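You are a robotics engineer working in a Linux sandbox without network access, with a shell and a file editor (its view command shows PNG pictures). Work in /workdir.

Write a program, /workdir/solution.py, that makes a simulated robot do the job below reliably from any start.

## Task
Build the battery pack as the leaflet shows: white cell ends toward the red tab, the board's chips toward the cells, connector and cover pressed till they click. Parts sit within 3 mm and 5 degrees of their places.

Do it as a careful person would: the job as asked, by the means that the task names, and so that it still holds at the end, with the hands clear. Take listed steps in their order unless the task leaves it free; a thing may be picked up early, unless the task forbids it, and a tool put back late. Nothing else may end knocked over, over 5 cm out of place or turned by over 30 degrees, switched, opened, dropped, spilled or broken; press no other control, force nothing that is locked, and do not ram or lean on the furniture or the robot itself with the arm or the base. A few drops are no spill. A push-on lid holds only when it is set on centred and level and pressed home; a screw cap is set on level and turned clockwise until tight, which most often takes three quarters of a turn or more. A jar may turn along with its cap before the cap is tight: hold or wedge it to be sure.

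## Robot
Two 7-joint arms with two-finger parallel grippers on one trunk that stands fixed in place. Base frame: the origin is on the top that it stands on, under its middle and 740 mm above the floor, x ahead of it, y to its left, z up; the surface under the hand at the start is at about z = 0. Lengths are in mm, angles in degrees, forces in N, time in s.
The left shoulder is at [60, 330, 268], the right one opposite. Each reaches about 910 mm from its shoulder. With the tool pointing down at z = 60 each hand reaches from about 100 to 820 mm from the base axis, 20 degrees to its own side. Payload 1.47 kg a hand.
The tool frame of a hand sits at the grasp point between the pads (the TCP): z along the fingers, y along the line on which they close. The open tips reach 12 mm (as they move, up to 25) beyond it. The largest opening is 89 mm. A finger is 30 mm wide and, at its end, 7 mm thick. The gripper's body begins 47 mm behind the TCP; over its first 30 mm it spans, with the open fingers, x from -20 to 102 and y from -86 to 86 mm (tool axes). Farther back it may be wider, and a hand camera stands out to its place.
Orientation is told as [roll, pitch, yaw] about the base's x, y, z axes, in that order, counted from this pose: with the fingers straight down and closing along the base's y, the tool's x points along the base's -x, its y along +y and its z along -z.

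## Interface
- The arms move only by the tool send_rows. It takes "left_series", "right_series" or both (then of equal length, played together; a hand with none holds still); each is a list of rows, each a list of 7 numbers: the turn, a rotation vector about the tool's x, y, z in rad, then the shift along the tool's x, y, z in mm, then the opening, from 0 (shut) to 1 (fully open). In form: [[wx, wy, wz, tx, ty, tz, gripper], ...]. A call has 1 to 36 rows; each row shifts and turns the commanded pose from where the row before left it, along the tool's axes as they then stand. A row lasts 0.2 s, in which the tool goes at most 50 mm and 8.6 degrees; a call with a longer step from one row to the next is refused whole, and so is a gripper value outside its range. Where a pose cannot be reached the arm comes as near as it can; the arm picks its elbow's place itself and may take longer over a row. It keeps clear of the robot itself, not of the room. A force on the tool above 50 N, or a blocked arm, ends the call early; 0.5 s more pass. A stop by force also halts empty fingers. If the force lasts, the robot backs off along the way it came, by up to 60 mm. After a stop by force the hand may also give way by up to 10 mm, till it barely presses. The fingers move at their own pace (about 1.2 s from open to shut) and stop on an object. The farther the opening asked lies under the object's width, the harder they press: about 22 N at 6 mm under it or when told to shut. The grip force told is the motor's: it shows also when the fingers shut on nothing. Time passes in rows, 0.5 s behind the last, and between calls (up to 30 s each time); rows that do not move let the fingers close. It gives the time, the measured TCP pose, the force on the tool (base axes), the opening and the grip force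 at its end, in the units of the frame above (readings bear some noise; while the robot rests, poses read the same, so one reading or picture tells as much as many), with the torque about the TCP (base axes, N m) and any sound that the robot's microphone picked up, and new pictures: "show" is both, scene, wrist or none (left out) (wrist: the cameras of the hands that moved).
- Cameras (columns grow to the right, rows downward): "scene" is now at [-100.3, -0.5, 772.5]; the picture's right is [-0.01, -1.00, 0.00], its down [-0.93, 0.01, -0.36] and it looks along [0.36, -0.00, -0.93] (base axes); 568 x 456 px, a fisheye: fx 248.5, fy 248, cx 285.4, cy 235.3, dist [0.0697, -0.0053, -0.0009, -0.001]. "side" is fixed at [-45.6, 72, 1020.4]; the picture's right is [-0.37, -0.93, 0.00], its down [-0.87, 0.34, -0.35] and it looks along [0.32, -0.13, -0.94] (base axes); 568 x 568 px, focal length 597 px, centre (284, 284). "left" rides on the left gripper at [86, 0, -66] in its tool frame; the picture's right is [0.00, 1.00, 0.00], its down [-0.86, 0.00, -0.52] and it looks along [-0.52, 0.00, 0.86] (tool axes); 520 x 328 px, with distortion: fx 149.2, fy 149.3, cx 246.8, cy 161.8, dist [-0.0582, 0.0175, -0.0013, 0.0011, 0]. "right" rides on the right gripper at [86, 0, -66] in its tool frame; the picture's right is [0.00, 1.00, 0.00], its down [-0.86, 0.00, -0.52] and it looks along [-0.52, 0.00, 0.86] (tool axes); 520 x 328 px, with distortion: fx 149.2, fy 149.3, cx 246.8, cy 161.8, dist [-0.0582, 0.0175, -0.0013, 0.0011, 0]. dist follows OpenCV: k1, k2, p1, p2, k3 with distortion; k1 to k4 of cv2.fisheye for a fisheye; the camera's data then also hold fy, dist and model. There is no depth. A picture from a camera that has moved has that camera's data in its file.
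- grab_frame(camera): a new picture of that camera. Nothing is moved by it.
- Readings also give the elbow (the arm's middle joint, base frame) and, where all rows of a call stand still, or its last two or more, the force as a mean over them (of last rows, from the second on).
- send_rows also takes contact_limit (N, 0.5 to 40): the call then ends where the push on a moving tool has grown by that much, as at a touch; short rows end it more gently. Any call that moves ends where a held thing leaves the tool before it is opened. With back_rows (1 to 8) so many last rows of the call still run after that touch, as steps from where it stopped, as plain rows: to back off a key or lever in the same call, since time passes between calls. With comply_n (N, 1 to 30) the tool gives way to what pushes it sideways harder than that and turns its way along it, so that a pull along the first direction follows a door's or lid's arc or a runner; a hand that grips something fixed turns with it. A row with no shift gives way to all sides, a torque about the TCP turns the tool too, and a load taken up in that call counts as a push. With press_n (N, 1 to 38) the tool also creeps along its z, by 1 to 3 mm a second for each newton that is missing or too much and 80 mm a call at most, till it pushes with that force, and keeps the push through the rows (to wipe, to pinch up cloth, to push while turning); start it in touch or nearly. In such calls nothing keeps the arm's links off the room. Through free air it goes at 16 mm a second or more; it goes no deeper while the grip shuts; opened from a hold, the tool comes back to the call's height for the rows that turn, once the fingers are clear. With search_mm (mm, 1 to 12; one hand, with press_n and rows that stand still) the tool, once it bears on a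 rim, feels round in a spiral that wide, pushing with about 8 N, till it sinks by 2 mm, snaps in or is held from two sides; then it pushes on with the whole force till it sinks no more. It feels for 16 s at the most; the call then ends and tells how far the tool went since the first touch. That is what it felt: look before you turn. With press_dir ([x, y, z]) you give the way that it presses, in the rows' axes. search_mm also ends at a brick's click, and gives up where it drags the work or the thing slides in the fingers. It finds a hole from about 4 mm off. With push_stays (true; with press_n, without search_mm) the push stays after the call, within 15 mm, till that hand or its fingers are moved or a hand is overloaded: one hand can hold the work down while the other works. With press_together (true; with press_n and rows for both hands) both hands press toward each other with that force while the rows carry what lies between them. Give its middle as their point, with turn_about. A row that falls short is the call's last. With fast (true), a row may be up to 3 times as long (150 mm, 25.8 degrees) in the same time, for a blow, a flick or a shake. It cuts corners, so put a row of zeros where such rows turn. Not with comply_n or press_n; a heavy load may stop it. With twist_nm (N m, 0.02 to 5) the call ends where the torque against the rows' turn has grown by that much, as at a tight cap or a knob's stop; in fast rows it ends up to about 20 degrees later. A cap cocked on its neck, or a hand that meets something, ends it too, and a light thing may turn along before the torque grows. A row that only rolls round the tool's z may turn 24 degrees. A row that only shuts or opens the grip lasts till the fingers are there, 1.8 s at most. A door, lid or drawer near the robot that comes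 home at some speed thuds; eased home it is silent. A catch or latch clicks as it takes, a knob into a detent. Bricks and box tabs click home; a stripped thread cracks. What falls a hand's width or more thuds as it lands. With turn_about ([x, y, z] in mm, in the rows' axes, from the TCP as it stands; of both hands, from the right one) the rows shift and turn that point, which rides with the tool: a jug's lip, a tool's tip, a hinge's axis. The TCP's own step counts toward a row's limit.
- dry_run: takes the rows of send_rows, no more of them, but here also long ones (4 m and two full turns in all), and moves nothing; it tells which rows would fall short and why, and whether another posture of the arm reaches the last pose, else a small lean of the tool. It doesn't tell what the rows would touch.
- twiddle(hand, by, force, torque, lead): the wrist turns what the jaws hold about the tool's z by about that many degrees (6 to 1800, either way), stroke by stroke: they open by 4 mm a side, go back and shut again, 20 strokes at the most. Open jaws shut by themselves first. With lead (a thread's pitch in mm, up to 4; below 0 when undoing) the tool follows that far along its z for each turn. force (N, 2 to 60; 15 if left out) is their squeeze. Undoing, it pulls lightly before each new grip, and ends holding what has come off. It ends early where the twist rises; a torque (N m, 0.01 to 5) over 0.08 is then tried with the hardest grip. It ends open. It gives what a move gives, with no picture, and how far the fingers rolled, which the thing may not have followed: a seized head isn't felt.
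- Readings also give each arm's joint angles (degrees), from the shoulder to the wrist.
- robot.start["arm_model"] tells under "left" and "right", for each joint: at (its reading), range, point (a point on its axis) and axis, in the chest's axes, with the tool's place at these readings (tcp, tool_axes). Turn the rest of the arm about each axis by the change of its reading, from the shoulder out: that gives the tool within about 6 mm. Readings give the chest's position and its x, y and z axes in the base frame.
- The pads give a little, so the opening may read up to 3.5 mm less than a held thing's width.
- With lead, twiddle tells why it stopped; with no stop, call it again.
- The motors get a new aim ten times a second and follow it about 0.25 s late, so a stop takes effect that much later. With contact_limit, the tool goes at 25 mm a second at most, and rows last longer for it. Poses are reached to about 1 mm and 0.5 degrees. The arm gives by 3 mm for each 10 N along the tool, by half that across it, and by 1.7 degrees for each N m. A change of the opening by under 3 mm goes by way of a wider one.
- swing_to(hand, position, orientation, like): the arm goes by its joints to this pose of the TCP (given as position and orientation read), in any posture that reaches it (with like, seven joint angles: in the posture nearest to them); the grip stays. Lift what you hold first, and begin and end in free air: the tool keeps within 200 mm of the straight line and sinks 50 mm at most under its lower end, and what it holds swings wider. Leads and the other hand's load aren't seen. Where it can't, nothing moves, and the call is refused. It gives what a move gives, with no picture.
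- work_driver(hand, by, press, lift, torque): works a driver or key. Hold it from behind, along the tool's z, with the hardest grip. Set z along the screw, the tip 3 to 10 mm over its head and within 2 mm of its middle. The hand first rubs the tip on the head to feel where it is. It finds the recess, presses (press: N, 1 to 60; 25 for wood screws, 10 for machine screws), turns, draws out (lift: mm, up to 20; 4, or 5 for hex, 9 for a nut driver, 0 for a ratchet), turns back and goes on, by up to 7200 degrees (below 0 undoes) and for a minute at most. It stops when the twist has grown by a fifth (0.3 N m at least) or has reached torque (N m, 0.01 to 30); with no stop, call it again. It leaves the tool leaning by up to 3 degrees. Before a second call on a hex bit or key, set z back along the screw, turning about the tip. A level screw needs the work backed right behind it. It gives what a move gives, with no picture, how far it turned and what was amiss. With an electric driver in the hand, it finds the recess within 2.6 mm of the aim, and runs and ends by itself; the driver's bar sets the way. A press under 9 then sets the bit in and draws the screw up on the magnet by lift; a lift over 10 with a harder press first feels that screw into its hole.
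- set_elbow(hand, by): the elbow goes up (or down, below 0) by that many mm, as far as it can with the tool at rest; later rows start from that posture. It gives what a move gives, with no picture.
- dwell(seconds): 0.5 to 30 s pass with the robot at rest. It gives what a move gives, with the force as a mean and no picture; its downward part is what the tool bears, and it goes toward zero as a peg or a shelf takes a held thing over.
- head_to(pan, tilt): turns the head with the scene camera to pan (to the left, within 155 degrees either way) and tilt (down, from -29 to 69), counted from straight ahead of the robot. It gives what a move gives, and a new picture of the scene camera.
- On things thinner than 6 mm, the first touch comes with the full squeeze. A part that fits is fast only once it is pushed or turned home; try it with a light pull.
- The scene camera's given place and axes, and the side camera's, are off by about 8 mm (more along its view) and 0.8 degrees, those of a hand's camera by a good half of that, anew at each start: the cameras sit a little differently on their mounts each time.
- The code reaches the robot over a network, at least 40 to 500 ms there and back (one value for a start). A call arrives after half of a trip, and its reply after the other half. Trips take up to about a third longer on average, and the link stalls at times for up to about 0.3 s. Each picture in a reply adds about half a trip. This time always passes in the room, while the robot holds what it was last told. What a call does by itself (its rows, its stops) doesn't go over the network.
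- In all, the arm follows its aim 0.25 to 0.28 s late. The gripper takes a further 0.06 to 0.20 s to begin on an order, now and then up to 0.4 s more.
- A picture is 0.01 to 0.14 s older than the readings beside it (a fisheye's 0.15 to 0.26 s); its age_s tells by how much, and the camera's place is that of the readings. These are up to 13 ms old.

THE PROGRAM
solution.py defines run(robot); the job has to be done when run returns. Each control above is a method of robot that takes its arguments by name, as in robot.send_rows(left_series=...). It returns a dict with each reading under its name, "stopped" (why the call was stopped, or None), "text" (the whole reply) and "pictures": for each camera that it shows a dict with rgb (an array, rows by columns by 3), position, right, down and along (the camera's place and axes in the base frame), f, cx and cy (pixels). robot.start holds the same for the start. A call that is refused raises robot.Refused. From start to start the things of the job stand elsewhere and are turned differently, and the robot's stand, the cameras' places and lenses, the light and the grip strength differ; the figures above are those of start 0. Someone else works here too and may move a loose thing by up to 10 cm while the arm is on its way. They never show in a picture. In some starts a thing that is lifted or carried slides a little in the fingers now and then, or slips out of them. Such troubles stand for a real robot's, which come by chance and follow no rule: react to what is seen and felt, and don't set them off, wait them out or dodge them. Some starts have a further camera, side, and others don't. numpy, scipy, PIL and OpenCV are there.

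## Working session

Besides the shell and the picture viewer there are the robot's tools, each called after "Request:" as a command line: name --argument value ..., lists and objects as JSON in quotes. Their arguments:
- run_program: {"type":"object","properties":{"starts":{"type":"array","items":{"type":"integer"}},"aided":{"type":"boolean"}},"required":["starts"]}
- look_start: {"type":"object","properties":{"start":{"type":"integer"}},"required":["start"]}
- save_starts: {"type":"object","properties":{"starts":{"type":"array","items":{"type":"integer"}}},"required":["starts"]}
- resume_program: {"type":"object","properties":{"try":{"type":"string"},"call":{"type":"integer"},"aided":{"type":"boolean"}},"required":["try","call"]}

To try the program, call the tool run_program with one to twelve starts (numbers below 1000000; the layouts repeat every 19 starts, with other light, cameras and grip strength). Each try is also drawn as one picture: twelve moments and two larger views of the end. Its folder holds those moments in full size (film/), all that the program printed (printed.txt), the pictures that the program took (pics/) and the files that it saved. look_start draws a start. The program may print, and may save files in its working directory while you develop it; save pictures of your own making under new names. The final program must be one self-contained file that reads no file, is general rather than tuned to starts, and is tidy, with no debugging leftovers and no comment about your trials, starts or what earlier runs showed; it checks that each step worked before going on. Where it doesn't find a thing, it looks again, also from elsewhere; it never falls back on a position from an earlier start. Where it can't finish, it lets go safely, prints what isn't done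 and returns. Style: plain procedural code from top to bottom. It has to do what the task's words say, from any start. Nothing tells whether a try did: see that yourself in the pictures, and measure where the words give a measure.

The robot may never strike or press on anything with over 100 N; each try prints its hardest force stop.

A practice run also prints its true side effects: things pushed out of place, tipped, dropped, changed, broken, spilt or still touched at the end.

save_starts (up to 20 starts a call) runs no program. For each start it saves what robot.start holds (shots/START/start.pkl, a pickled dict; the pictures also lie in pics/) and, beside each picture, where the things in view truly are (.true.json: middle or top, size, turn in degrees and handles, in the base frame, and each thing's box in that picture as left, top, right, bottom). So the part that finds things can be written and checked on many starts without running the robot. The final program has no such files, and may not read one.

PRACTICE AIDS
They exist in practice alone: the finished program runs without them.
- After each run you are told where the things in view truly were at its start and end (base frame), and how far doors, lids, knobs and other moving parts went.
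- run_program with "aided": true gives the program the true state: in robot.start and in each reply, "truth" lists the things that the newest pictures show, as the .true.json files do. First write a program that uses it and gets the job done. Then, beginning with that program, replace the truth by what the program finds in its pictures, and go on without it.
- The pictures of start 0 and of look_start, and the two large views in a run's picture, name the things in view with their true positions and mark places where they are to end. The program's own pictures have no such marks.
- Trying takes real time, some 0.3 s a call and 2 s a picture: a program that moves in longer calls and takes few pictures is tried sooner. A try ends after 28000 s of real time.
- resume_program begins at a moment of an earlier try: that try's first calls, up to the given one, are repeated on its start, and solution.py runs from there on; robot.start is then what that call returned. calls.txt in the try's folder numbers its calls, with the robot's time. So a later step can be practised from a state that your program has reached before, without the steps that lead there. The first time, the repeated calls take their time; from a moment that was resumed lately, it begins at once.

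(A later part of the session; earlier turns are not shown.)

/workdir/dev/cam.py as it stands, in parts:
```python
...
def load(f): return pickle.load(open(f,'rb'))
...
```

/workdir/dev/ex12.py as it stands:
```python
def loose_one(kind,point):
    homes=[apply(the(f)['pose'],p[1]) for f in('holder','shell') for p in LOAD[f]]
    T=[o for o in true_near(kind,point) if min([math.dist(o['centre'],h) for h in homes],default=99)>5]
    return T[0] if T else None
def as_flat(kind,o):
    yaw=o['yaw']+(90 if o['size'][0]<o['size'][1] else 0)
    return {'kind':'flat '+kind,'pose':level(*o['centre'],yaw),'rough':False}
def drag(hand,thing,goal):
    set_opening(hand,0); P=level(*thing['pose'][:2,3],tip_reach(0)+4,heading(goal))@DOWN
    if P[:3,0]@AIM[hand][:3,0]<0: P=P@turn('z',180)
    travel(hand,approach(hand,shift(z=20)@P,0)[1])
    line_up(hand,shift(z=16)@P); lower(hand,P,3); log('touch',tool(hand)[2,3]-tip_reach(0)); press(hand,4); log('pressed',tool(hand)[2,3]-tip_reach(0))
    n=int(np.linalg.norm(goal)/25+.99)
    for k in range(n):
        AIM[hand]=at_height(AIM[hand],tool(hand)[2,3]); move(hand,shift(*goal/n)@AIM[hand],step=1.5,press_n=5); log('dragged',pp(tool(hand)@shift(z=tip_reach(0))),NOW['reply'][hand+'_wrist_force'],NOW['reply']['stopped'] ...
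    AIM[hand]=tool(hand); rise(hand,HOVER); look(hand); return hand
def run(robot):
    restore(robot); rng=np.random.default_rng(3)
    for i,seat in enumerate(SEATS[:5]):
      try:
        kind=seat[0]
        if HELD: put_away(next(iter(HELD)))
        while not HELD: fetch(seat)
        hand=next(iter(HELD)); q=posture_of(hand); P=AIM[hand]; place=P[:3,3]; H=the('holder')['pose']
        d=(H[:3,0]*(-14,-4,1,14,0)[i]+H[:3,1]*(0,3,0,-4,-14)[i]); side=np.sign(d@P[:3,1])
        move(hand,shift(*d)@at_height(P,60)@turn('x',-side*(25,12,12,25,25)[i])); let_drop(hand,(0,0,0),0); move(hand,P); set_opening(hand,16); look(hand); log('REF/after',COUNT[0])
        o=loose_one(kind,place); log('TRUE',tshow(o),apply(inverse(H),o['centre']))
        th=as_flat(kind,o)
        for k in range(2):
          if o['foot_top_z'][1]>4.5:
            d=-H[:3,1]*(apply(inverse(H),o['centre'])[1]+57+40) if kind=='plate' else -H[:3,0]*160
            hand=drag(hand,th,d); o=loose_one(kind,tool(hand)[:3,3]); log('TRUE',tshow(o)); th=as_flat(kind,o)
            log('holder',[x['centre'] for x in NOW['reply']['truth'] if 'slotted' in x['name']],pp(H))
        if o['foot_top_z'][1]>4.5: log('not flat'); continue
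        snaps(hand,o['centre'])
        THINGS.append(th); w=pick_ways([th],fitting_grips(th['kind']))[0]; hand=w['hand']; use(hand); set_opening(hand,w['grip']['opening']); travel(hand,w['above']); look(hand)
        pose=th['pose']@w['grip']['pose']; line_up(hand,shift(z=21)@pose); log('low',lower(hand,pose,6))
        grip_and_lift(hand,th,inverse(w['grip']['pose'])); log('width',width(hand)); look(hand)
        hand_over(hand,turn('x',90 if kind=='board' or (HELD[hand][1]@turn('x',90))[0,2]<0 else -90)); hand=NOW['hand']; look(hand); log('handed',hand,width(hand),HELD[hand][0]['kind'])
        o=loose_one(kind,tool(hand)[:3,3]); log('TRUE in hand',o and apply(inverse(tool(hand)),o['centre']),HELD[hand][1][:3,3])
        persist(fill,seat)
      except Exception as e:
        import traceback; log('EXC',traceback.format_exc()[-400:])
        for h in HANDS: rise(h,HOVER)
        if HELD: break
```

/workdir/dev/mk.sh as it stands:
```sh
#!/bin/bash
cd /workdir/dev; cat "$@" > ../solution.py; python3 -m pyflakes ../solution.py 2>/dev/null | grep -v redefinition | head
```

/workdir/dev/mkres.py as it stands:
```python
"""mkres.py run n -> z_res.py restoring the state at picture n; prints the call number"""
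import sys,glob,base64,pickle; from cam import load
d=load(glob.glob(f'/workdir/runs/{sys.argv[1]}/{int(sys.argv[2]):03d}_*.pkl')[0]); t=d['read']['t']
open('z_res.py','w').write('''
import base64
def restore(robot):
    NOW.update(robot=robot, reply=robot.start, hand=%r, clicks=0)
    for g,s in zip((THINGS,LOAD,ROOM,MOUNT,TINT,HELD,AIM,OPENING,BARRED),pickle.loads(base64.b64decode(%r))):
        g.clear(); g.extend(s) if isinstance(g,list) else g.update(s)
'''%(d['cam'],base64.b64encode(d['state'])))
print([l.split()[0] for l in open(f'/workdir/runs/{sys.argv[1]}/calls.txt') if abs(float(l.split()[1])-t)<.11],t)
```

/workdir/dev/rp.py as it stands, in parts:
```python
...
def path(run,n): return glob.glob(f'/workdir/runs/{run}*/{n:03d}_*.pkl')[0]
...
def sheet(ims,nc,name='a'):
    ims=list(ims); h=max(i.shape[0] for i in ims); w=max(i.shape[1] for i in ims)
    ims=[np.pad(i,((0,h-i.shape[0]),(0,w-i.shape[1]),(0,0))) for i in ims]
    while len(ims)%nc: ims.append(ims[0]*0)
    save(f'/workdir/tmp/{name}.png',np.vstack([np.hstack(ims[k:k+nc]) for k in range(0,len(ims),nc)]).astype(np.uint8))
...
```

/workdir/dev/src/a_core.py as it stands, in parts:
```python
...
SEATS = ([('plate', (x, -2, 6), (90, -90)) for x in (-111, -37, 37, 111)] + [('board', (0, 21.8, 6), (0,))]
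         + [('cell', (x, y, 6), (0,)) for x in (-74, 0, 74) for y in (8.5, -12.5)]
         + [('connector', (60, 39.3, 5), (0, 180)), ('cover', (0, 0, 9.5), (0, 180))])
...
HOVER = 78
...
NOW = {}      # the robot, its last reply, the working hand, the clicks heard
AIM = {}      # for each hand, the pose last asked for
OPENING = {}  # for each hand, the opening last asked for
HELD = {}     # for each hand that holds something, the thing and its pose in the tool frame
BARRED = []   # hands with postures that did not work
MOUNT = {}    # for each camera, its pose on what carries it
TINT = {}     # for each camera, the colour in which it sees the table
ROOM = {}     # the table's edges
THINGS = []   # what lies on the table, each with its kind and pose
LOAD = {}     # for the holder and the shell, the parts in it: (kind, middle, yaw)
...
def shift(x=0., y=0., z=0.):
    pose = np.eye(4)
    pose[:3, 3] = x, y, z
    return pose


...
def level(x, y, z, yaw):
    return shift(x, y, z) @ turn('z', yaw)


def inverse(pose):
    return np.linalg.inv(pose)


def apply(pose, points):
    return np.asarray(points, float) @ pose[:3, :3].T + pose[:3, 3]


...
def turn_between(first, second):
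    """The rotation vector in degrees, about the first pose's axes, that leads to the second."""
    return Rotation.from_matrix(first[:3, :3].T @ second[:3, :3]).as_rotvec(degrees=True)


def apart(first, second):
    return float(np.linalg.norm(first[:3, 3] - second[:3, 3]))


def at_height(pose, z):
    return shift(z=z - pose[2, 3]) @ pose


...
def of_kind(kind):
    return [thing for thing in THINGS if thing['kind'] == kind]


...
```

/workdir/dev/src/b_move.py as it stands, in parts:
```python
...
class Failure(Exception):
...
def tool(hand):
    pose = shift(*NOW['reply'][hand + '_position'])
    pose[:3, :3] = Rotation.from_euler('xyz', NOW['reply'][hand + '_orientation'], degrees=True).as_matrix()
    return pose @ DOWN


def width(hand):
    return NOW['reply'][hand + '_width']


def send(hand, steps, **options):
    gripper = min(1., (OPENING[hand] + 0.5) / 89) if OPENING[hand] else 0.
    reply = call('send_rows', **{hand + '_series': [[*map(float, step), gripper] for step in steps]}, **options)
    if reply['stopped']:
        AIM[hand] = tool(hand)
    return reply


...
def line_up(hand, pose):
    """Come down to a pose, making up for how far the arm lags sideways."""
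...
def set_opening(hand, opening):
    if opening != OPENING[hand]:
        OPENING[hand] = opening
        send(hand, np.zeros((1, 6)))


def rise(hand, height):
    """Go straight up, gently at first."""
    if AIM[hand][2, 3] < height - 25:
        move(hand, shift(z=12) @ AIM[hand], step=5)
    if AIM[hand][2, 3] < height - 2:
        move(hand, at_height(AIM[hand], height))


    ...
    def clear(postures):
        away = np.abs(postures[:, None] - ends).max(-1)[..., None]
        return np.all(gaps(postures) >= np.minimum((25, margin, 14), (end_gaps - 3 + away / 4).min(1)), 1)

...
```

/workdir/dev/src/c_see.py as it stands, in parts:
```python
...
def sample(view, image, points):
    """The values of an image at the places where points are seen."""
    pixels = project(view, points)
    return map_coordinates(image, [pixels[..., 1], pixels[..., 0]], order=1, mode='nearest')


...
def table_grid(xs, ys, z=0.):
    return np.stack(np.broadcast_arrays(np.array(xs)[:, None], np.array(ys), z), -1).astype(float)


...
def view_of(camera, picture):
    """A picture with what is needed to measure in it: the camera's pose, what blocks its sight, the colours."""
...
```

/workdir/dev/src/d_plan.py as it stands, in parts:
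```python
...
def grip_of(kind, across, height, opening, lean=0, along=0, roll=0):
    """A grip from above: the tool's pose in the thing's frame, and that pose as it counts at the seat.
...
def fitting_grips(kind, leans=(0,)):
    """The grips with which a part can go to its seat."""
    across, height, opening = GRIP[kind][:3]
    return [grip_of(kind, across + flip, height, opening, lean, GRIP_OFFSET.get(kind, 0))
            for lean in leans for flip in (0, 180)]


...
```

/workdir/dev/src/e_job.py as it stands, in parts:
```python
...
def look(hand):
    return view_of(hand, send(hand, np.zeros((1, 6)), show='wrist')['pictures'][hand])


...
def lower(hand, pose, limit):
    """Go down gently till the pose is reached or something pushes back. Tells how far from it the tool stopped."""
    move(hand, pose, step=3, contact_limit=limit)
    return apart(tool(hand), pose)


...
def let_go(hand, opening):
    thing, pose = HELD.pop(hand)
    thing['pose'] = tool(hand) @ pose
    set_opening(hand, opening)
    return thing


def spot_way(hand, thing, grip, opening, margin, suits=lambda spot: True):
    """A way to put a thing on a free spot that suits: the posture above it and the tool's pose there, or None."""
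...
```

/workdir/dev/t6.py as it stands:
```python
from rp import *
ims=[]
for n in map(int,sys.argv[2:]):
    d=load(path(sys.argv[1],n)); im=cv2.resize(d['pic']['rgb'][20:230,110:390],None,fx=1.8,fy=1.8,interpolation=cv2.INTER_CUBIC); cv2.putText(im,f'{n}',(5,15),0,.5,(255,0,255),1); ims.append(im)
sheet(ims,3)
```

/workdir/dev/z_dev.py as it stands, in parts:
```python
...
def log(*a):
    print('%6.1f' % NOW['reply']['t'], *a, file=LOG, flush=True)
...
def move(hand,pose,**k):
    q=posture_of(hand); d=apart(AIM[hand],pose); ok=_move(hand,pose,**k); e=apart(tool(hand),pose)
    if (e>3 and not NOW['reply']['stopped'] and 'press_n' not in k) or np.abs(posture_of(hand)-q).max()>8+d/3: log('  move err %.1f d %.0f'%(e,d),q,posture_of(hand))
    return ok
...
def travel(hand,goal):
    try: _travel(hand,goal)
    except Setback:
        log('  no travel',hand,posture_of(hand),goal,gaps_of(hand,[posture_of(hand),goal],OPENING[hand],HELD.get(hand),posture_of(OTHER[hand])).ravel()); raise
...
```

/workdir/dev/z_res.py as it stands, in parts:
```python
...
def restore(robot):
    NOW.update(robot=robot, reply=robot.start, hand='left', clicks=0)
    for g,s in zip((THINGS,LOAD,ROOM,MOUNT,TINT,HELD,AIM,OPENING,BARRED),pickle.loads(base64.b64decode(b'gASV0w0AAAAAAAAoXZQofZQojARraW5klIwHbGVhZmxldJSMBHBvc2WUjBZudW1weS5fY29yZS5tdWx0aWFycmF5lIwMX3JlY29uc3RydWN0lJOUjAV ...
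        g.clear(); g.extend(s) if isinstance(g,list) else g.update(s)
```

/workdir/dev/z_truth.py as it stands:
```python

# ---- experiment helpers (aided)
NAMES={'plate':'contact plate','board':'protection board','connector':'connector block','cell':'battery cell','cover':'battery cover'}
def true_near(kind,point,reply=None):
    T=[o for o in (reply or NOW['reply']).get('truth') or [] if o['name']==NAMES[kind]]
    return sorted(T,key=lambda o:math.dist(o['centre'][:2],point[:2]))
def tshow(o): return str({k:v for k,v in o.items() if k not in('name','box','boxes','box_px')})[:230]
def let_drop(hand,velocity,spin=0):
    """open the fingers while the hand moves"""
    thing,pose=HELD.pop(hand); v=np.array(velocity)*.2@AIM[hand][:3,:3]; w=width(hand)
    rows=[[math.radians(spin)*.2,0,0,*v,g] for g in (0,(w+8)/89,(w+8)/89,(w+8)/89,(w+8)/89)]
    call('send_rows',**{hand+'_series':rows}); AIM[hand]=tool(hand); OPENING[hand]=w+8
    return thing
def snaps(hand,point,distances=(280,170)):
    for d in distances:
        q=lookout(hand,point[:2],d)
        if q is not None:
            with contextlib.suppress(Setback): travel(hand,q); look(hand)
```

```bash
cd /workdir/dev; export OMP_NUM_THREADS=1; grep -v "swing off\|  fit \|lower z" ../runs/022_start106/log.txt | sed "s/'size[^]]*], //; s/'//g" | cut -c1-150 | head -90
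```

```text
 223.2 pick plate right cost 1.0 grip 0.0 (367.7 -453.1 13.0|0.7) [-21.8 -10.2   0.  156.2   0.   34.  -22.5]
 243.7   move err 0.4 d 23 [-20.1 -10.3  -1.7 156.3  -0.9  34.1 -21.8] [-19.6   1.5 -11.5 146.7  28.7  49.4 -54.1]
 247.5   move err 0.6 d 23 [-19.5   1.3 -11.4 146.8  28.7  49.3 -53.9] [-19.  -10.1  -3.1 156.1  -0.7  34.3 -21.9]
 249.8 REF/after 3
 249.8 TRUE {centre: [367.0, -418.0, 13.0], yaw: -89.0, tilt: 25, foot_top_z: [4.0, 22.0]} [ 25.1 -24.9  11. ]
 256.1 touch 21.300000000000004
 258.0 press 4 N -> z 45.6 F [-0.6, 0.9, 3.1]
 258.0 pressed 21.200000000000003
 262.2 dragged (345.6 -419.1 21.7|0.4) [1.2, 0.1, 2.8] None
 266.4 dragged (319.7 -418.7 20.5|0.4) [-0.7, -0.8, 1.2] None
 270.7 dragged (299.5 -419.5 0.3|0.4) [2.6, -0.3, 4.9] None
 272.3   move err 4.7 d 12 [-18.5 -12.8  -2.6 172.7  -1.8  19.6 -19.7] [-18.8 -16.4  -2.4 172.9  -2.2  23.4 -19.4]
 273.7   move err 3.8 d 41 [-18.8 -16.4  -2.4 172.9  -2.2  23.4 -19.4] [-18.6 -27.4  -2.2 171.2  -2.2  36.  -19.2]
 274.8 TRUE {centre: [338.0, -422.0, 24.0], yaw: -90.0, tilt: 90, foot_top_z: [4.0, 44.0]}
 274.8 holder [[391.0, -392.0, 5.0]] (391.7 -392.7 2.0|-89.4)
 277.6   move err 18.4 d 29 [-17.1 -18.   -1.3 163.4  -1.1  34.7 -17.7] [-17.2 -15.1  -1.4 163.5  -1.6  31.4 -17.8]
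 277.6 SETBACK the right hand does not get down #4
 277.6 EXC )); th=as_flat(kind,o)
  File "solution.py", line 1535, in drag
    line_up(hand,shift(z=16)@P); lower(hand,P,3); log(touch,tool(hand)[2,3]-tip_reach(0)); press(hand,4); log(pressed,tool(hand)[2,3]-tip_reach(0))
    ~~~~~~~^^^^^^^^^^^^^^^^^^^^
  File "solution.py", line 372, in line_up
    raise Setback(fthe {hand} hand does not get down)
<run_path>.Setback: the right hand does not get down

 278.6   move err 10.7 d 11 [-17.2 -15.1  -1.4 163.5  -1.6  31.4 -17.8] [-16.8 -15.7  -1.5 164.   -1.   31.1 -18.2]
 278.6 pick plate right cost 0.1 grip 0.0 (366.0 -332.9 13.0|0.6) [ -0.5 -15.3  -0.  161.1  -0.   34.3  -1.2]
 294.4   move err 0.6 d 19 [ -0.7 -15.5   0.5 161.1  -0.1  34.3  -0.8] [  4.5  -9.9  -9.4 159.8  19.   32.6 -21.7]
 297.8   move err 0.2 d 18 [  4.5  -9.9  -9.7 159.7  19.6  32.8 -22.4] [ -0.2 -15.1  -0.1 161.   -0.4  34.1  -0.5]
 300.0 REF/after 6
 300.0 TRUE {centre: [370.0, -320.0, 13.0], yaw: -89.0, tilt: 0, foot_top_z: [4.0, 22.0]} [-72.3 -21.4  11. ]
 306.3 touch 21.800000000000004
 308.1 press 4 N -> z 46.1 F [-1.1, -1.7, 3.5]
 308.1 pressed 21.700000000000003
 311.5 dragged (352.3 -319.6 21.5|0.6) [1.6, 0.0, 5.7] None
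 315.0 dragged (331.6 -320.4 22.5|0.5) [-1.0, 0.6, 6.1] None
 318.4 dragged (311.0 -320.5 3.7|0.6) [-0.3, -0.7, 0.3] None
 321.8 dragged (296.0 -320.1 0.2|0.5) [3.3, -0.9, 4.9] None
 323.3   move err 5.1 d 12 [  1.4 -17.    1.4 176.3   0.7  20.3   1.6] [  1.4 -21.    1.3 176.5   0.7  24.6   1.4]
 324.7   move err 4.2 d 41 [  1.4 -21.    1.3 176.5   0.7  24.6   1.4] [  1.5 -33.6   1.1 174.8   0.7  38.9   1.3]
 325.7 TRUE {centre: [368.0, -320.0, 13.0], yaw: -89.0, tilt: 0, foot_top_z: [4.0, 22.0]}
 325.7 holder [[392.0, -392.0, 5.0]] (392.1 -392.0 2.0|-89.4)
 331.3 touch 22.0
 333.1 press 4 N -> z 46.2 F [0.3, 0.5, 4.6]
 333.1 pressed 21.800000000000004
 337.3 dragged (347.5 -319.4 21.7|0.5) [2.5, -0.4, 5.0] None
 341.6 dragged (320.3 -319.8 18.8|0.5) [-0.7, 0.3, 2.0] None
 345.8 dragged (301.3 -320.0 0.1|0.5) [4.0, -2.3, 4.8] None
 347.2   move err 5.1 d 12 [  1.4 -15.7   1.5 175.1   0.5  20.2   1.8] [  1.5 -19.6   1.4 175.5   0.6  24.1   1.7]
 348.8   move err 4.6 d 42 [  1.5 -19.6   1.4 175.5   0.6  24.1   1.7] [  1.6 -31.9   1.2 173.9   0.7  38.1   1.6]
 349.8 TRUE {centre: [367.0, -320.0, 13.0], yaw: -88.0, tilt: 0, foot_top_z: [4.0, 22.0]}
 349.8 holder [[391.0, -392.0, 5.0]] (392.1 -392.0 2.0|-89.4)
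 349.8 not flat
 349.8 pick plate right cost 1.7 grip 0.0 (366.9 -372.3 13.0|0.6) [-34.6 -16.3  29.  160.1  13.7  35.1 -18.4]
 365.2   move err 1.7 d 18 [-33.9 -16.   28.3 160.   13.3  34.9 -18.2] [-41.3 -14.4  41.2 162.2  -5.5  28.3   3.3]
 368.7   move err 1.4 d 18 [-41.3 -14.3  41.2 162.2  -5.4  28.2   3.2] [-32.8 -16.5  27.3 160.2  13.   35.1 -17.9]
 370.9 REF/after 10
 370.9 TRUE {centre: [366.0, -382.0, 13.0], yaw: -89.0, tilt: 0, foot_top_z: [4.0, 22.0]} [-10.2 -25.3  11. ]
 378.1 touch 21.800000000000004
 379.9 press 4 N -> z 46.1 F [-0.7, 0.0, 2.7]
 379.9 pressed 21.700000000000003
 383.9 dragged (344.9 -382.8 21.7|0.7) [2.5, -0.1, 4.7] None
 387.9 dragged (317.9 -382.5 19.0|0.8) [0.2, -0.6, 0.1] None
 392.0 dragged (297.4 -383.8 0.2|0.7) [2.5, 0.8, 3.7] None
 393.4   move err 4.1 d 12 [  4.7 -16.1 -23.4 174.4 -18.   21.   -1.7] [  4.  -19.7 -22.7 174.4 -18.3  25.1  -1.4]
 394.8   move err 3.3 d 41 [  4.  -19.7 -22.7 174.4 -18.3  25.1  -1.4] [  3.1 -32.2 -20.6 172.8 -17.5  39.1  -1.4]
 395.8 TRUE {centre: [334.0, -405.0, 8.0], yaw: 151.0, tilt: 111, foot_top_z: [0.0, 16.0]}
 395.8 holder [[391.0, -392.0, 5.0]] (391.4 -391.9 2.0|-89.3)
 401.8 touch 13.0
 403.7 press 4 N -> z 37.0 F [0.1, 0.9, 5.9]
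 403.7 pressed 12.600000000000001
 407.4 dragged (314.4 -406.2 5.9|0.7) [1.9, 1.2, 3.9] None
 411.0 dragged (294.1 -406.6 2.1|0.7) [0.2, -0.6, 2.4] None
 414.9 TRUE {centre: [324.0, -392.0, 4.0], yaw: -179.0, tilt: 100, foot_top_z: [0.0, 8.0]}
 414.9 holder [[391.0, -392.0, 5.0]] (391.4 -391.9 2.0|-89.3)
 414.9 not flat
 414.9 pick plate right cost 2.0 grip 0.0 (366.6 -412.2 13.0|0.7) [-49.4 -15.8  36.9 158.5  16.4  35.3 -27.7]
 430.3   move err 1.4 d 23 [-48.9 -15.8  36.2 158.5  16.4  35.5 -28. ] [-69.  -22.3  68.2 163.4 -11.   24.1   7. ]
 434.2   move err 0.5 d 23 [-69.1 -22.1  68.3 163.1 -11.   24.4   6.9] [-47.8 -15.3  35.1 158.5  15.3  35.2 -27.3]
 436.4 REF/after 14
 436.4 TRUE {centre: [361.0, -441.0, 9.0], yaw: -89.0, tilt: 67, foot_top_z: [4.0, 14.0]} [ 48.1 -31.1   7. ]
 444.4 touch 12.0
 446.2 press 4 N -> z 36.1 F [-0.3, 0.6, 3.3]
 446.2 pressed 11.700000000000003
 450.1 dragged (340.2 -440.5 11.0|1.2) [2.0, 2.4, 3.3] None
 453.9 dragged (315.4 -441.0 6.5|1.1) [0.8, -0.6, 1.5] None
 457.7 dragged (295.4 -442.0 -0.1|1.1) [2.9, 0.5, 3.8] None
 459.2   move err 3.8 d 12 [ -2.  -12.7 -28.8 171.1 -17.4  20.6 -14.9] [ -3.1 -16.  -27.8 171.  -18.7  24.3 -13.9]
 460.6   move err 3.3 d 42 [ -3.1 -16.  -27.8 171.  -18.7  24.3 -13.9] [ -4.9 -27.6 -25.1 169.5 -19.2  37.4 -13. ]
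 461.7 TRUE {centre: [343.0, -443.0, 10.0], yaw: -89.0, tilt: 72, foot_top_z: [3.0, 16.0]}
```

```bash
cd /workdir/dev; export OMP_NUM_THREADS=1; grep "REF/after" ../runs/022_start106/log.txt | tr '\n' ' '; cat > t7.py <<'E'
from rp import *
def at2(run,n):
    f=path(run,n); d=load(f); NOW.update(reply=d['read'],hand=d['cam'],clicks=0)
    for g,s in zip((THINGS,LOAD,ROOM,MOUNT,TINT,HELD,AIM,OPENING,BARRED),pickle.loads(d['state'])):
        g.clear(); g.extend(s) if isinstance(g,list) else g.update(s)
    v=view_of(d['cam'],d['pic']); v['file']=f; v['raw']=d['truth']; return v
ims=[]
for run,a,b in (('021_start106',2,3),('021_start106',11,12),('021_start106',19,20),('022_start106',2,3),('022_start106',5,6),('022_start106',9,10),('022_start106',13,14),('017_start90',33,34)):
    A=at2(run,a); B=at2(run,b); H=of_kind('holder')[0]['pose']
    pts=apply(H,table_grid(np.arange(-100,101),np.arange(-75,76),5))
    I=[np.stack([sample(v,cv2.GaussianBlur(v['rgb'][...,c],(0,0),.7),pts) for c in range(3)],-1) for v in (A,B)]
    D=np.log(I[1]+8)-np.log(I[0]+8); D-=np.median(D,(0,1))
    im=np.hstack([I[0],I[1],np.clip(128+D*500,0,255)]); ims.append(cv2.resize(im,None,fx=1.7,fy=1.7))
sheet(ims,2)
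E
python3 t7.py
```

```text
 249.8 REF/after 3  300.0 REF/after 6  370.9 REF/after 10  436.4 REF/after 14  503.1 REF/after 18 
```

View /workdir/tmp/a.png

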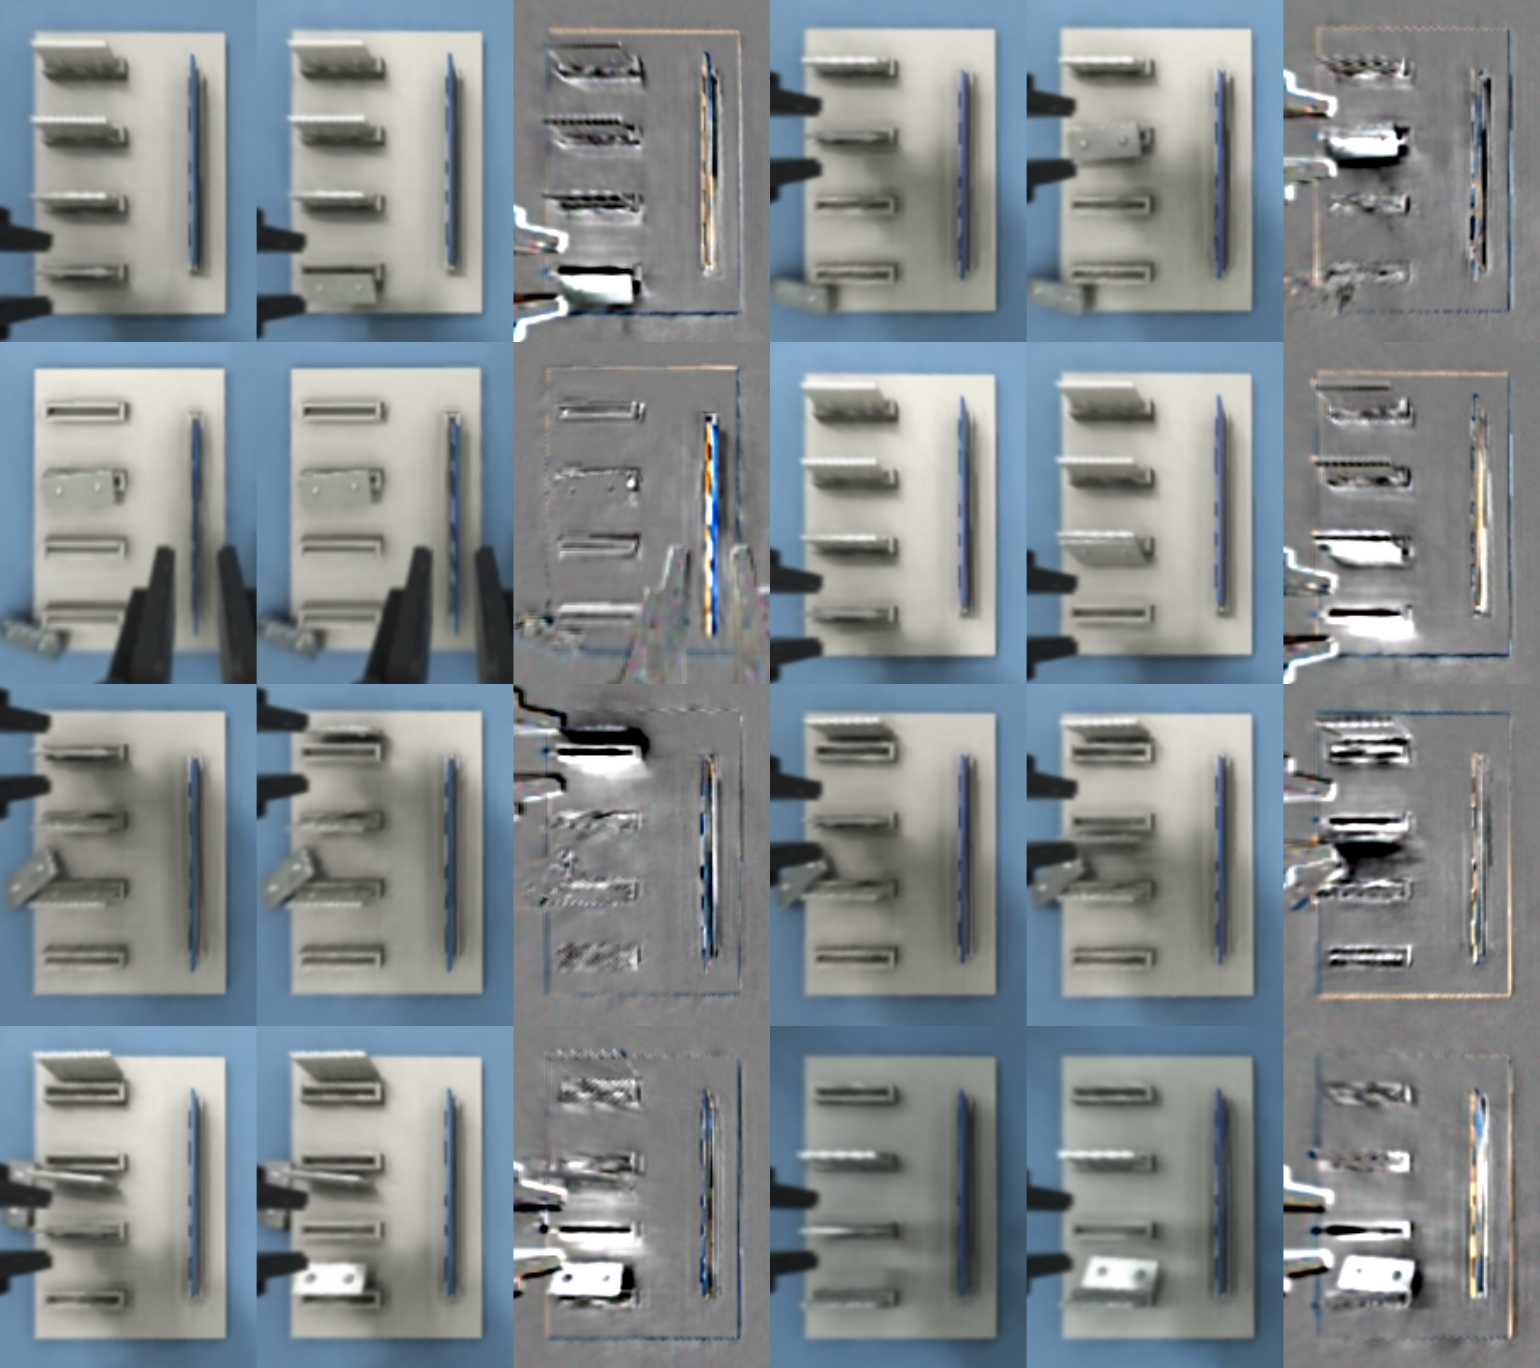

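```bash
cd /workdir/dev; export OMP_NUM_THREADS=1; grep -v "swing off\|  fit \|lower z\|dragged\|move err" ../runs/022_start106/log.txt | sed "s/'size[^]]*], //; s/'//g" | awk '$1>500' | cut -c1-150 | head -12; python3 - <<'E'
s=open('ex12.py').read()
a=s.index('def drag'); b=s.index('def run')
s=s[:a]+s[b:]
a=s.index("        d=(H[:3,0]*"); b=s.index("        if o['foot_top_z'][1]>4.5: log('not flat')")
s=s[:a]+"""        th=dict(HELD[hand][0],pose=level(330,(-200,100,-150,200,-50)[i],9,(30,100,-20,60,10)[i])); spot=spot_way(hand,th,inverse(HELD[hand][1]),16,45); travel(hand,spot[0]); place=spot[1][:3,3]
        move(hand,shift(z=4)@spot[1]); let_go(hand,30); move(hand,shift(z=1)@spot[1]@shift(y=(1,-1)[i%2]*30),step=4); rise(hand,HOVER); look(hand)
        o=loose_one(kind,place); log('TRUE',tshow(o)); th=as_flat(kind,o)
"""+s[b:]
s=s.replace("for i,seat in enumerate(SEATS[:5]):","for i,seat in [(0,SEATS[0]),(1,SEATS[1]),(4,SEATS[4])]:")
open('ex13.py','w').write(s)
E
./mk.sh src/*.py z_dev.py z_res.py z_truth.py ex13.py
```

```text
  File "solution.py", line 1535, in drag
    line_up(hand,shift(z=16)@P); lower(hand,P,3); log(touch,tool(hand)[2,3]-tip_reach(0)); press(hand,4); log(pressed,tool(hand)[2,3]-tip_reach(0))
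    ~~~~~~~^^^^^^^^^^^^^^^^^^^^
  File "solution.py", line 372, in line_up
    raise Setback(fthe {hand} hand does not get down)
<run_path>.Setback: the right hand does not get down
 503.1 REF/after 18
 503.1 TRUE {centre: [408.0, -392.0, 5.0], yaw: -92.0, tilt: 90, foot_top_z: [4.0, 6.0]} [-1.1 17.7  3. ]
 510.6 touch 6.0
 512.4 press 4 N -> z 30.2 F [-1.1, 0.6, 4.3]
 512.4 pressed 5.800000000000001
 544.5 TRUE {centre: [406.0, -386.0, 5.0], yaw: -95.0, tilt: 90, foot_top_z: [4.0, 6.0]}
```

Request:
resume_program --try "019_start106" --call 90 --aided true

```text
start 106: the program ran to its end; ended at 484 s after 148 calls; force stops 0; side effects: none; picture: runs/023_start106/film.png
truly, at the start (base frame, mm): battery shell middle [173.0, 133.0, 6.0], turned -69.0 degrees; battery cell middle [552.0, 280.0, 9.0], turned 62.0 degrees; battery cell middle [383.0, -184.0, 9.0], turned -98.0 degrees; battery cell middle [360.0, 153.0, 13.0], turned -69.0 degrees; battery cell middle [246.0, -153.0, 9.0], turned -117.0 degrees; battery cell middle [366.0, 300.0, 9.0], turned 33.0 degrees; battery cell middle [294.0, -11.0, 9.0], turned -90.0 degrees; contact plate middle [366.0, -333.0, 13.0], turned -90.0 degrees; contact plate middle [366.0, -373.0, 13.0], turned -90.0 degrees; contact plate middle [367.0, -413.0, 13.0], turned -90.0 degrees; contact plate middle [367.0, -453.0, 13.0], turned -90.0 degrees; protection board middle [431.0, -392.0, 13.0], turned -90.0 degrees; connector block middle [139.0, -169.0, 8.0], turned 165.0 degrees; battery cover middle [472.0, -110.0, 10.0], turned -92.0 degrees; ribbed cell holder middle [370.0, 152.0, 4.0], turned -90.0 degrees; leaflet middle [624.0, -123.0, 133.0], turned -89.0 degrees
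truly, at the end (base frame, mm): battery shell middle [230.0, 49.0, 6.0], turned -99.0 degrees; battery cell middle [552.0, 280.0, 9.0], turned 62.0 degrees; battery cell middle [383.0, -184.0, 9.0], turned -98.0 degrees; battery cell middle [360.0, 153.0, 13.0], turned -69.0 degrees; battery cell middle [246.0, -153.0, 9.0], turned -117.0 degrees; battery cell middle [366.0, 300.0, 9.0], turned 33.0 degrees; battery cell middle [294.0, -11.0, 9.0], turned -90.0 degrees; contact plate middle [366.0, -332.0, 13.0], turned -90.0 degrees; contact plate middle [366.0, -372.0, 13.0], turned -90.0 degrees; contact plate middle [225.0, 96.0, 12.0], turned -99.0 degrees; contact plate middle [237.0, 168.0, 12.0], turned -99.0 degrees; protection board middle [352.0, -54.0, 1.0], turned 54.0 degrees; connector block middle [139.0, -169.0, 8.0], turned 165.0 degrees; battery cover middle [472.0, -110.0, 10.0], turned -92.0 degrees; ribbed cell holder middle [370.0, 152.0, 4.0], turned -90.0 degrees; leaflet middle [624.0, -123.0, 133.0], turned -89.0 degrees
```

```bash
cd /workdir/dev; export OMP_NUM_THREADS=1; grep -v "  fit " ../runs/023_start106/log.txt | sed "s/'size[^]]*], //; s/'//g; s/  */ /g" | cut -c1-170 | head -70
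```

```text
 223.1 pick plate right cost 1.0 grip 0.0 (367.7 -453.1 13.0|0.7) [-21.8 -10.2 0. 156.2 0. 34. -22.5]
 237.0 lower z 36.3 of 36.0 False
 252.9 TRUE {centre: [306.0, -208.0, 2.0], yaw: 120.0, tilt: 90, foot_top_z: [0.0, 3.0]}
 269.5 lower z 24.6 of 24.5 False
 269.5 low 0.7604016255907321
 273.9 width 39.8
 287.7 lower z 187.7 of 187.0 False
 296.8 handed left 2.7 plate
 296.8 TRUE in hand [-0.2 0.4 24.8] [-0. 0. 23.]
 307.3 lower z 45.0 of 29.0 True
 309.1 press 6 N -> z 36.9 F [-0.5, 0.6, 1.8]
 315.5 lower z 45.1 of 40.4 True
 317.3 press 5 N -> z 44.8 F [-1.0, 0.5, 4.9]
 318.9 press_home plate -0.6 True
 320.0 fill DONE 1 plate
 323.1 pick plate right cost 1.0 grip 0.0 (366.8 -413.0 13.0|0.7) [-15.1 -12.9 -0. 158.8 -0. 34.1 -15.8]
 337.2 lower z 36.1 of 36.0 False
 355.7 TRUE {centre: [351.0, -22.0, 2.0], yaw: 10.0, tilt: 90, foot_top_z: [0.0, 3.0]}
 357.8 swing off 4.275576514124069 [ 47.7 -4.9 0. 128.1 0. 56.8 -42.3] [ 43.4 -4.9 4.2 128.1 0.4 56.7 -42.5] None
 360.7 swing off 3.014842370565944 [ 44.1 1. 0. 141. -0. 38. -45.9] [ 41.1 1. 3. 141. -0.1 38.2 -45.7] None
 372.1 lower z 23.9 of 24.5 False
 372.1 low 0.9134998513864504
 377.1 width 40.1
 383.2 swing off 3.167088609843546 [ 52.2 -19.2 -7. 151.7 47.5 30. 96.7] [ 49. -19. -3.9 151.5 49.2 30.6 95.5] None
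 390.6 lower z 188.1 of 186.9 False
 399.5 handed left 2.8 plate
 399.5 TRUE in hand [ 0.3 -0.2 23.3] [ 0. -0. 23.]
 409.9 lower z 36.4 of 29.0 True
 411.7 press 6 N -> z 36.2 F [-0.6, 2.0, 4.5]
 418.4 lower z 45.2 of 40.4 True
 420.2 press 5 N -> z 45.1 F [-1.6, 0.2, 6.0]
 421.9 press_home plate -0.3 True
 422.9 fill DONE 2 plate
 425.3 pick board right cost 1.0 grip 0.0 (431.5 -391.5 13.0|-89.5) [ -9.4 -2. -0. 147.4 -0. 34.7 -99.9]
 435.1 swing off 4.0 [ -9.4 -2. -0. 147.4 -0. 34.7 -99.9] [ -5.5 -2. -4. 147.3 0. 34.7 -99.7] None
 440.9 lower z 35.6 of 36.0 False
 462.0 TRUE {centre: [351.0, -54.0, 1.0], yaw: 55.0, tilt: 90, foot_top_z: [0.0, 2.0]}
 468.1 swing off 4.700000000000112 [ 46. 3.2 -0. 138.2 0. 38.6 136. ] [ 41.4 3.4 4.7 138. -0.4 38.8 136.4] None
 473.4 swing off 5.9999999999999885 [ 44.5 8.1 0. 134.6 0. 37.3 -10.5] [ 38.5 8.1 6. 134.7 -1.4 37.3 -9.6] None
 479.1 lower z 24.9 of 25.0 False
 479.1 low 0.9064885914469295
 481.3 SETBACK the flat board is not in the hand #24
 481.3 EXC 
 grip_and_lift(hand,th,inverse(w[grip][pose])); log(width,width(hand)); look(hand)
 ~~~~~~~~~~~~~^^^^^^^^^^^^^^^^^^^^^^^^^^^^^^^^^^^^
 File "solution.py", line 1116, in grip_and_lift
 check_held(hand)
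 ~~~~~~~~~~^^^^^^
 File "solution.py", line 463, in check_held
 raise Setback(fthe {thing["kind"]} is not in the hand)
<run_path>.Setback: the flat board is not in the hand

 482.7 STOP stopped in row 3 (right hand): the held thing left the tool; the commanded pose is now the measured one
```

```bash
cd /workdir/dev; export OMP_NUM_THREADS=1; python3 mkres.py 023_start106 24; cat > ex14.py <<'E'

def run(robot):
    restore(robot); hand=NOW['hand']; v=look(hand); top=AIM[hand]
    for z,goal in((25.0,0),(25.0,12),(24.0,12),(25.7,12),(25.0,15),(24.5,0)):
        o=true_near('board',tool(hand)[:3,3])[0]; th=level(*o['centre'],o['yaw']); 
        P=min((at_height(th@g['pose'],z) for g in fitting_grips('flat board')+[grip_of('flat board',a,24,30,0,38) for a in(0,180)]),key=lambda P:apart(P,top)+np.linalg.norm(turn_between(P,top)))
        set_opening(hand,30); move(hand,at_height(P,HOVER)); line_up(hand,shift(z=21)@P); lower(hand,P,6); log('Z',z,tool(hand)[2,3],NOW['reply'][hand+'_wrist_force'])
        set_opening(hand,goal); log('closed',goal,width(hand),NOW['reply'][hand+'_grasp_force'],NOW['reply'][hand+'_wrist_force'],tool(hand)[2,3]); look(hand); log(tshow(true_near('board',tool(hand)[:3,3])[0]))
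        move(hand,shift(z=10)@AIM[hand],step=5); look(hand); log('up',width(hand),tshow(true_near('board',tool(hand)[:3,3])[0]))
        move(hand,shift(z=1)@P,step=5); set_opening(hand,30); rise(hand,HOVER); look(hand)
E
./mk.sh src/*.py z_dev.py z_res.py z_truth.py ex14.py
```

```text
['232'] 474.4
```

Request:
resume_program --try "023_start106" --call 232 --aided true

```text
start 106: the program ran to its end; ended at 581 s after 79 calls; force stops 0; side effects: none; picture: runs/024_start106/film.png
truly, at the start (base frame, mm): battery shell middle [173.0, 133.0, 6.0], turned -69.0 degrees; battery cell middle [552.0, 280.0, 9.0], turned 62.0 degrees; battery cell middle [383.0, -184.0, 9.0], turned -98.0 degrees; battery cell middle [360.0, 153.0, 13.0], turned -69.0 degrees; battery cell middle [246.0, -153.0, 9.0], turned -117.0 degrees; battery cell middle [366.0, 300.0, 9.0], turned 33.0 degrees; battery cell middle [294.0, -11.0, 9.0], turned -90.0 degrees; contact plate middle [366.0, -333.0, 13.0], turned -90.0 degrees; contact plate middle [366.0, -373.0, 13.0], turned -90.0 degrees; contact plate middle [367.0, -413.0, 13.0], turned -90.0 degrees; contact plate middle [367.0, -453.0, 13.0], turned -90.0 degrees; protection board middle [431.0, -392.0, 13.0], turned -90.0 degrees; connector block middle [139.0, -169.0, 8.0], turned 165.0 degrees; battery cover middle [472.0, -110.0, 10.0], turned -92.0 degrees; ribbed cell holder middle [370.0, 152.0, 4.0], turned -90.0 degrees; leaflet middle [624.0, -123.0, 133.0], turned -89.0 degrees
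truly, at the end (base frame, mm): battery shell middle [229.0, 49.0, 6.0], turned -99.0 degrees; battery cell middle [552.0, 280.0, 9.0], turned 62.0 degrees; battery cell middle [383.0, -184.0, 9.0], turned -98.0 degrees; battery cell middle [360.0, 153.0, 13.0], turned -69.0 degrees; battery cell middle [246.0, -153.0, 9.0], turned -117.0 degrees; battery cell middle [366.0, 300.0, 9.0], turned 33.0 degrees; battery cell middle [294.0, -11.0, 9.0], turned -90.0 degrees; contact plate middle [366.0, -332.0, 13.0], turned -90.0 degrees; contact plate middle [366.0, -372.0, 13.0], turned -90.0 degrees; contact plate middle [226.0, 95.0, 17.0], turned -100.0 degrees; contact plate middle [237.0, 168.0, 16.0], turned -99.0 degrees; protection board middle [368.0, -63.0, 1.0], turned 54.0 degrees; connector block middle [139.0, -169.0, 8.0], turned 165.0 degrees; battery cover middle [472.0, -110.0, 10.0], turned -92.0 degrees; ribbed cell holder middle [370.0, 152.0, 4.0], turned -90.0 degrees; leaflet middle [624.0, -123.0, 133.0], turned -89.0 degrees
```

```bash
cd /workdir/dev; export OMP_NUM_THREADS=1; grep -v "  fit \|lower" ../runs/024_start106/log.txt | sed "s/'size[^]]*], //; s/'//g; s/  */ /g" | cut -c1-130 | head -40; python3 t6.py 024_start106 1 2 3 5 6 9
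```

```text
 478.6 Z 25.0 24.9 [0.4, -0.4, 0.0]
 480.4 closed 0 0.0 21.8 [0.8, -1.3, 3.4] 26.2
 481.4 {centre: [356.0, -56.0, 1.0], yaw: 55.0, tilt: 90, foot_top_z: [0.0, 2.0]}
 483.0 STOP stopped in row 2 (right hand): the held thing left the tool; the commanded pose is now the measured one
 484.0 up 0.0 {centre: [356.0, -55.0, 1.0], yaw: 55.0, tilt: 90, foot_top_z: [0.0, 2.0]}
 496.0 Z 25.0 25.1 [-0.4, 0.2, 1.0]
 497.4 closed 12 12.3 1.7 [-2.1, -0.8, 4.2] 27.1
 498.4 {centre: [359.0, -57.0, 2.0], yaw: 55.0, tilt: 84, foot_top_z: [0.0, 4.0]}
 501.1 up 12.0 {centre: [359.0, -58.0, 1.0], yaw: 55.0, tilt: 90, foot_top_z: [0.0, 2.0]}
 513.6 Z 24.0 25.0 [0.0, -0.3, 0.8]
 515.3 closed 12 12.9 0.1 [-1.3, -0.5, 4.1] 26.8
 516.4 {centre: [361.0, -59.0, 1.0], yaw: 55.0, tilt: 90, foot_top_z: [0.0, 2.0]}
 518.8 up 12.7 {centre: [361.0, -59.0, 1.0], yaw: 55.0, tilt: 90, foot_top_z: [0.0, 2.0]}
 532.2 Z 25.7 26.3 [-1.1, 0.3, 0.0]
 533.8 closed 12 12.5 0.1 [0.1, 0.2, 1.4] 26.9
 534.8 {centre: [363.0, -60.0, 1.0], yaw: 54.0, tilt: 90, foot_top_z: [0.0, 2.0]}
 537.5 up 12.9 {centre: [363.0, -60.0, 1.0], yaw: 54.0, tilt: 90, foot_top_z: [0.0, 2.0]}
 549.8 Z 25.0 25.6 [0.3, -0.6, -0.1]
 551.5 closed 15 13.2 0.1 [-1.0, 0.0, 4.0] 27.0
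 553.0 {centre: [365.0, -61.0, 1.0], yaw: 54.0, tilt: 90, foot_top_z: [0.0, 2.0]}
 555.5 up 15.4 {centre: [365.0, -61.0, 1.0], yaw: 54.0, tilt: 90, foot_top_z: [0.0, 2.0]}
 567.8 Z 24.5 24.8 [-0.8, 0.0, -0.6]
 569.7 closed 0 0.0 21.8 [-0.9, -0.3, 3.0] 26.3
 570.7 {centre: [367.0, -62.0, 1.0], yaw: 54.0, tilt: 90, foot_top_z: [0.0, 2.0]}
 572.2 STOP stopped in row 2 (right hand): the held thing left the tool; the commanded pose is now the measured one
 573.3 up 0.0 {centre: [367.0, -62.0, 1.0], yaw: 54.0, tilt: 90, foot_top_z: [0.0, 2.0]}
```

View /workdir/tmp/a.png

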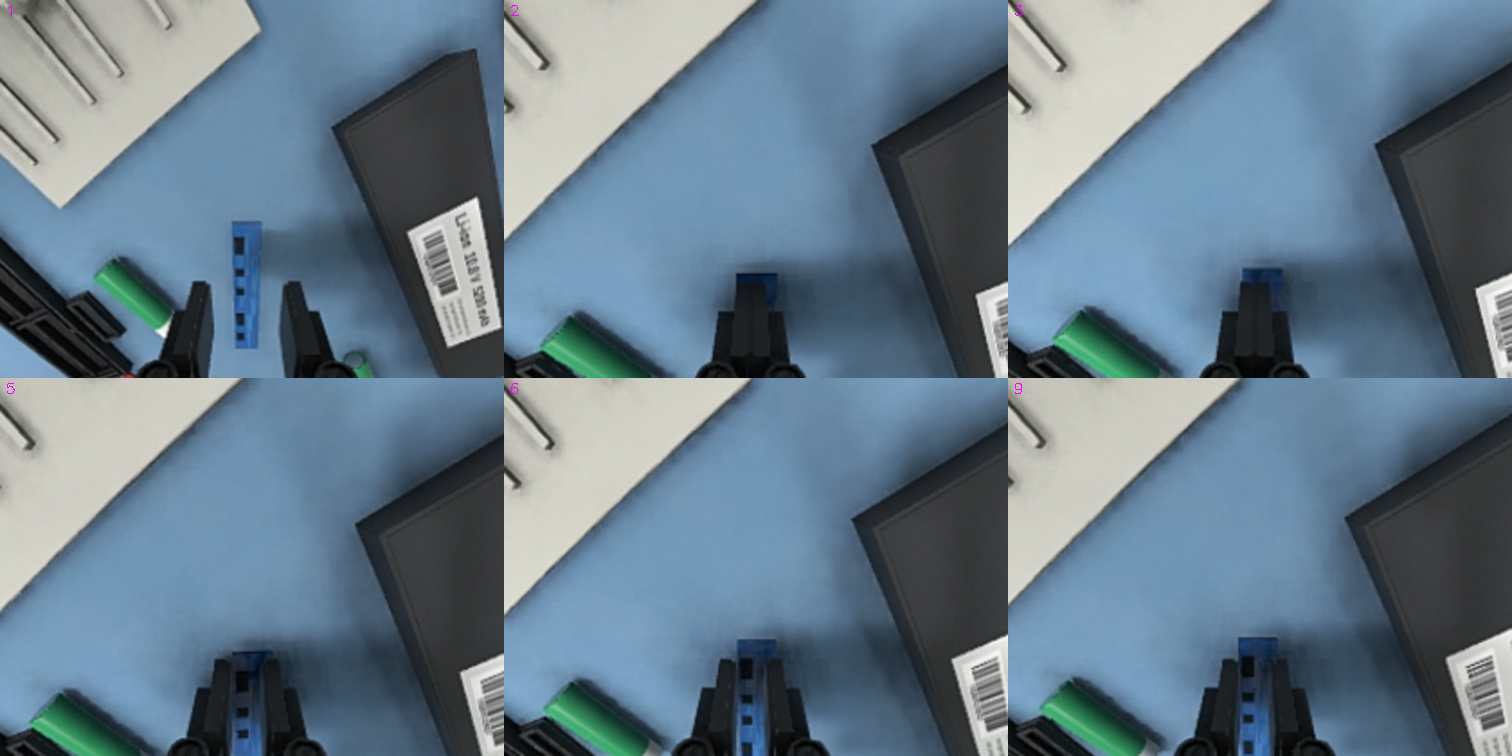

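```bash
cd /workdir/dev; export OMP_NUM_THREADS=1; python3 - <<'E'
from rp import *
for r,n in(('023_start106',24),('024_start106',1)):
    print([(o['name'][-5:],o['centre']) for o in load(path(r,n))['truth'] if o['name'] in('contact plate','battery shell')])
E
cat > ex14.py <<'E'

def run(robot):
    restore(robot); hand=NOW['hand']; v=look(hand); top=AIM[hand]
    for force,goal,lean in((5,0,0),(10,0,0),(20,0,0),(10,14,0),(5,14,0),(10,0,15),(4,0,30)):
        o=true_near('board',tool(hand)[:3,3])[0]; th=level(*o['centre'],o['yaw']); 
        P=min((th@grip_of('flat board',a,24.2,30,l,b)['pose'] for a in(0,180) for b in(38,-38) for l in(lean,)),key=lambda P:apart(P,top)+np.linalg.norm(turn_between(P,top)))
        set_opening(hand,24); move(hand,at_height(P,HOVER)); line_up(hand,shift(z=21)@P); lower(hand,shift(z=-3)@P,3); down=(np.array([0,0,-1.])@AIM[hand][:3,:3]).tolist()
        send(hand,np.zeros((4,6)),press_n=force,press_dir=down); log('F',force,lean,P[2,3],tool(hand)[2,3],NOW['reply'][hand+'_wrist_force'])
        OPENING[hand]=goal; send(hand,np.zeros((5,6)),press_n=force,press_dir=down); log('closed',goal,width(hand),NOW['reply'][hand+'_grasp_force'],NOW['reply'][hand+'_wrist_force'],tool(hand)[2,3])
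        AIM[hand]=tool(hand); move(hand,shift(z=16)@AIM[hand],step=5); look(hand); log('up',width(hand),tool(hand)[2,3],tshow(true_near('board',tool(hand)[:3,3])[0]))
        move(hand,shift(z=1)@P,step=5); set_opening(hand,30); rise(hand,HOVER); look(hand)
E
./mk.sh src/*.py z_dev.py z_res.py z_truth.py ex14.py
```

```text
[('shell', [230.0, 49.0, 6.0]), ('plate', [366.0, -332.0, 13.0]), ('plate', [366.0, -372.0, 13.0]), ('plate', [225.0, 96.0, 12.0]), ('plate', [237.0, 168.0, 12.0])]
[('shell', [229.0, 49.0, 6.0]), ('plate', [366.0, -332.0, 13.0]), ('plate', [366.0, -372.0, 13.0]), ('plate', [226.0, 95.0, 17.0]), ('plate', [237.0, 168.0, 16.0])]
```

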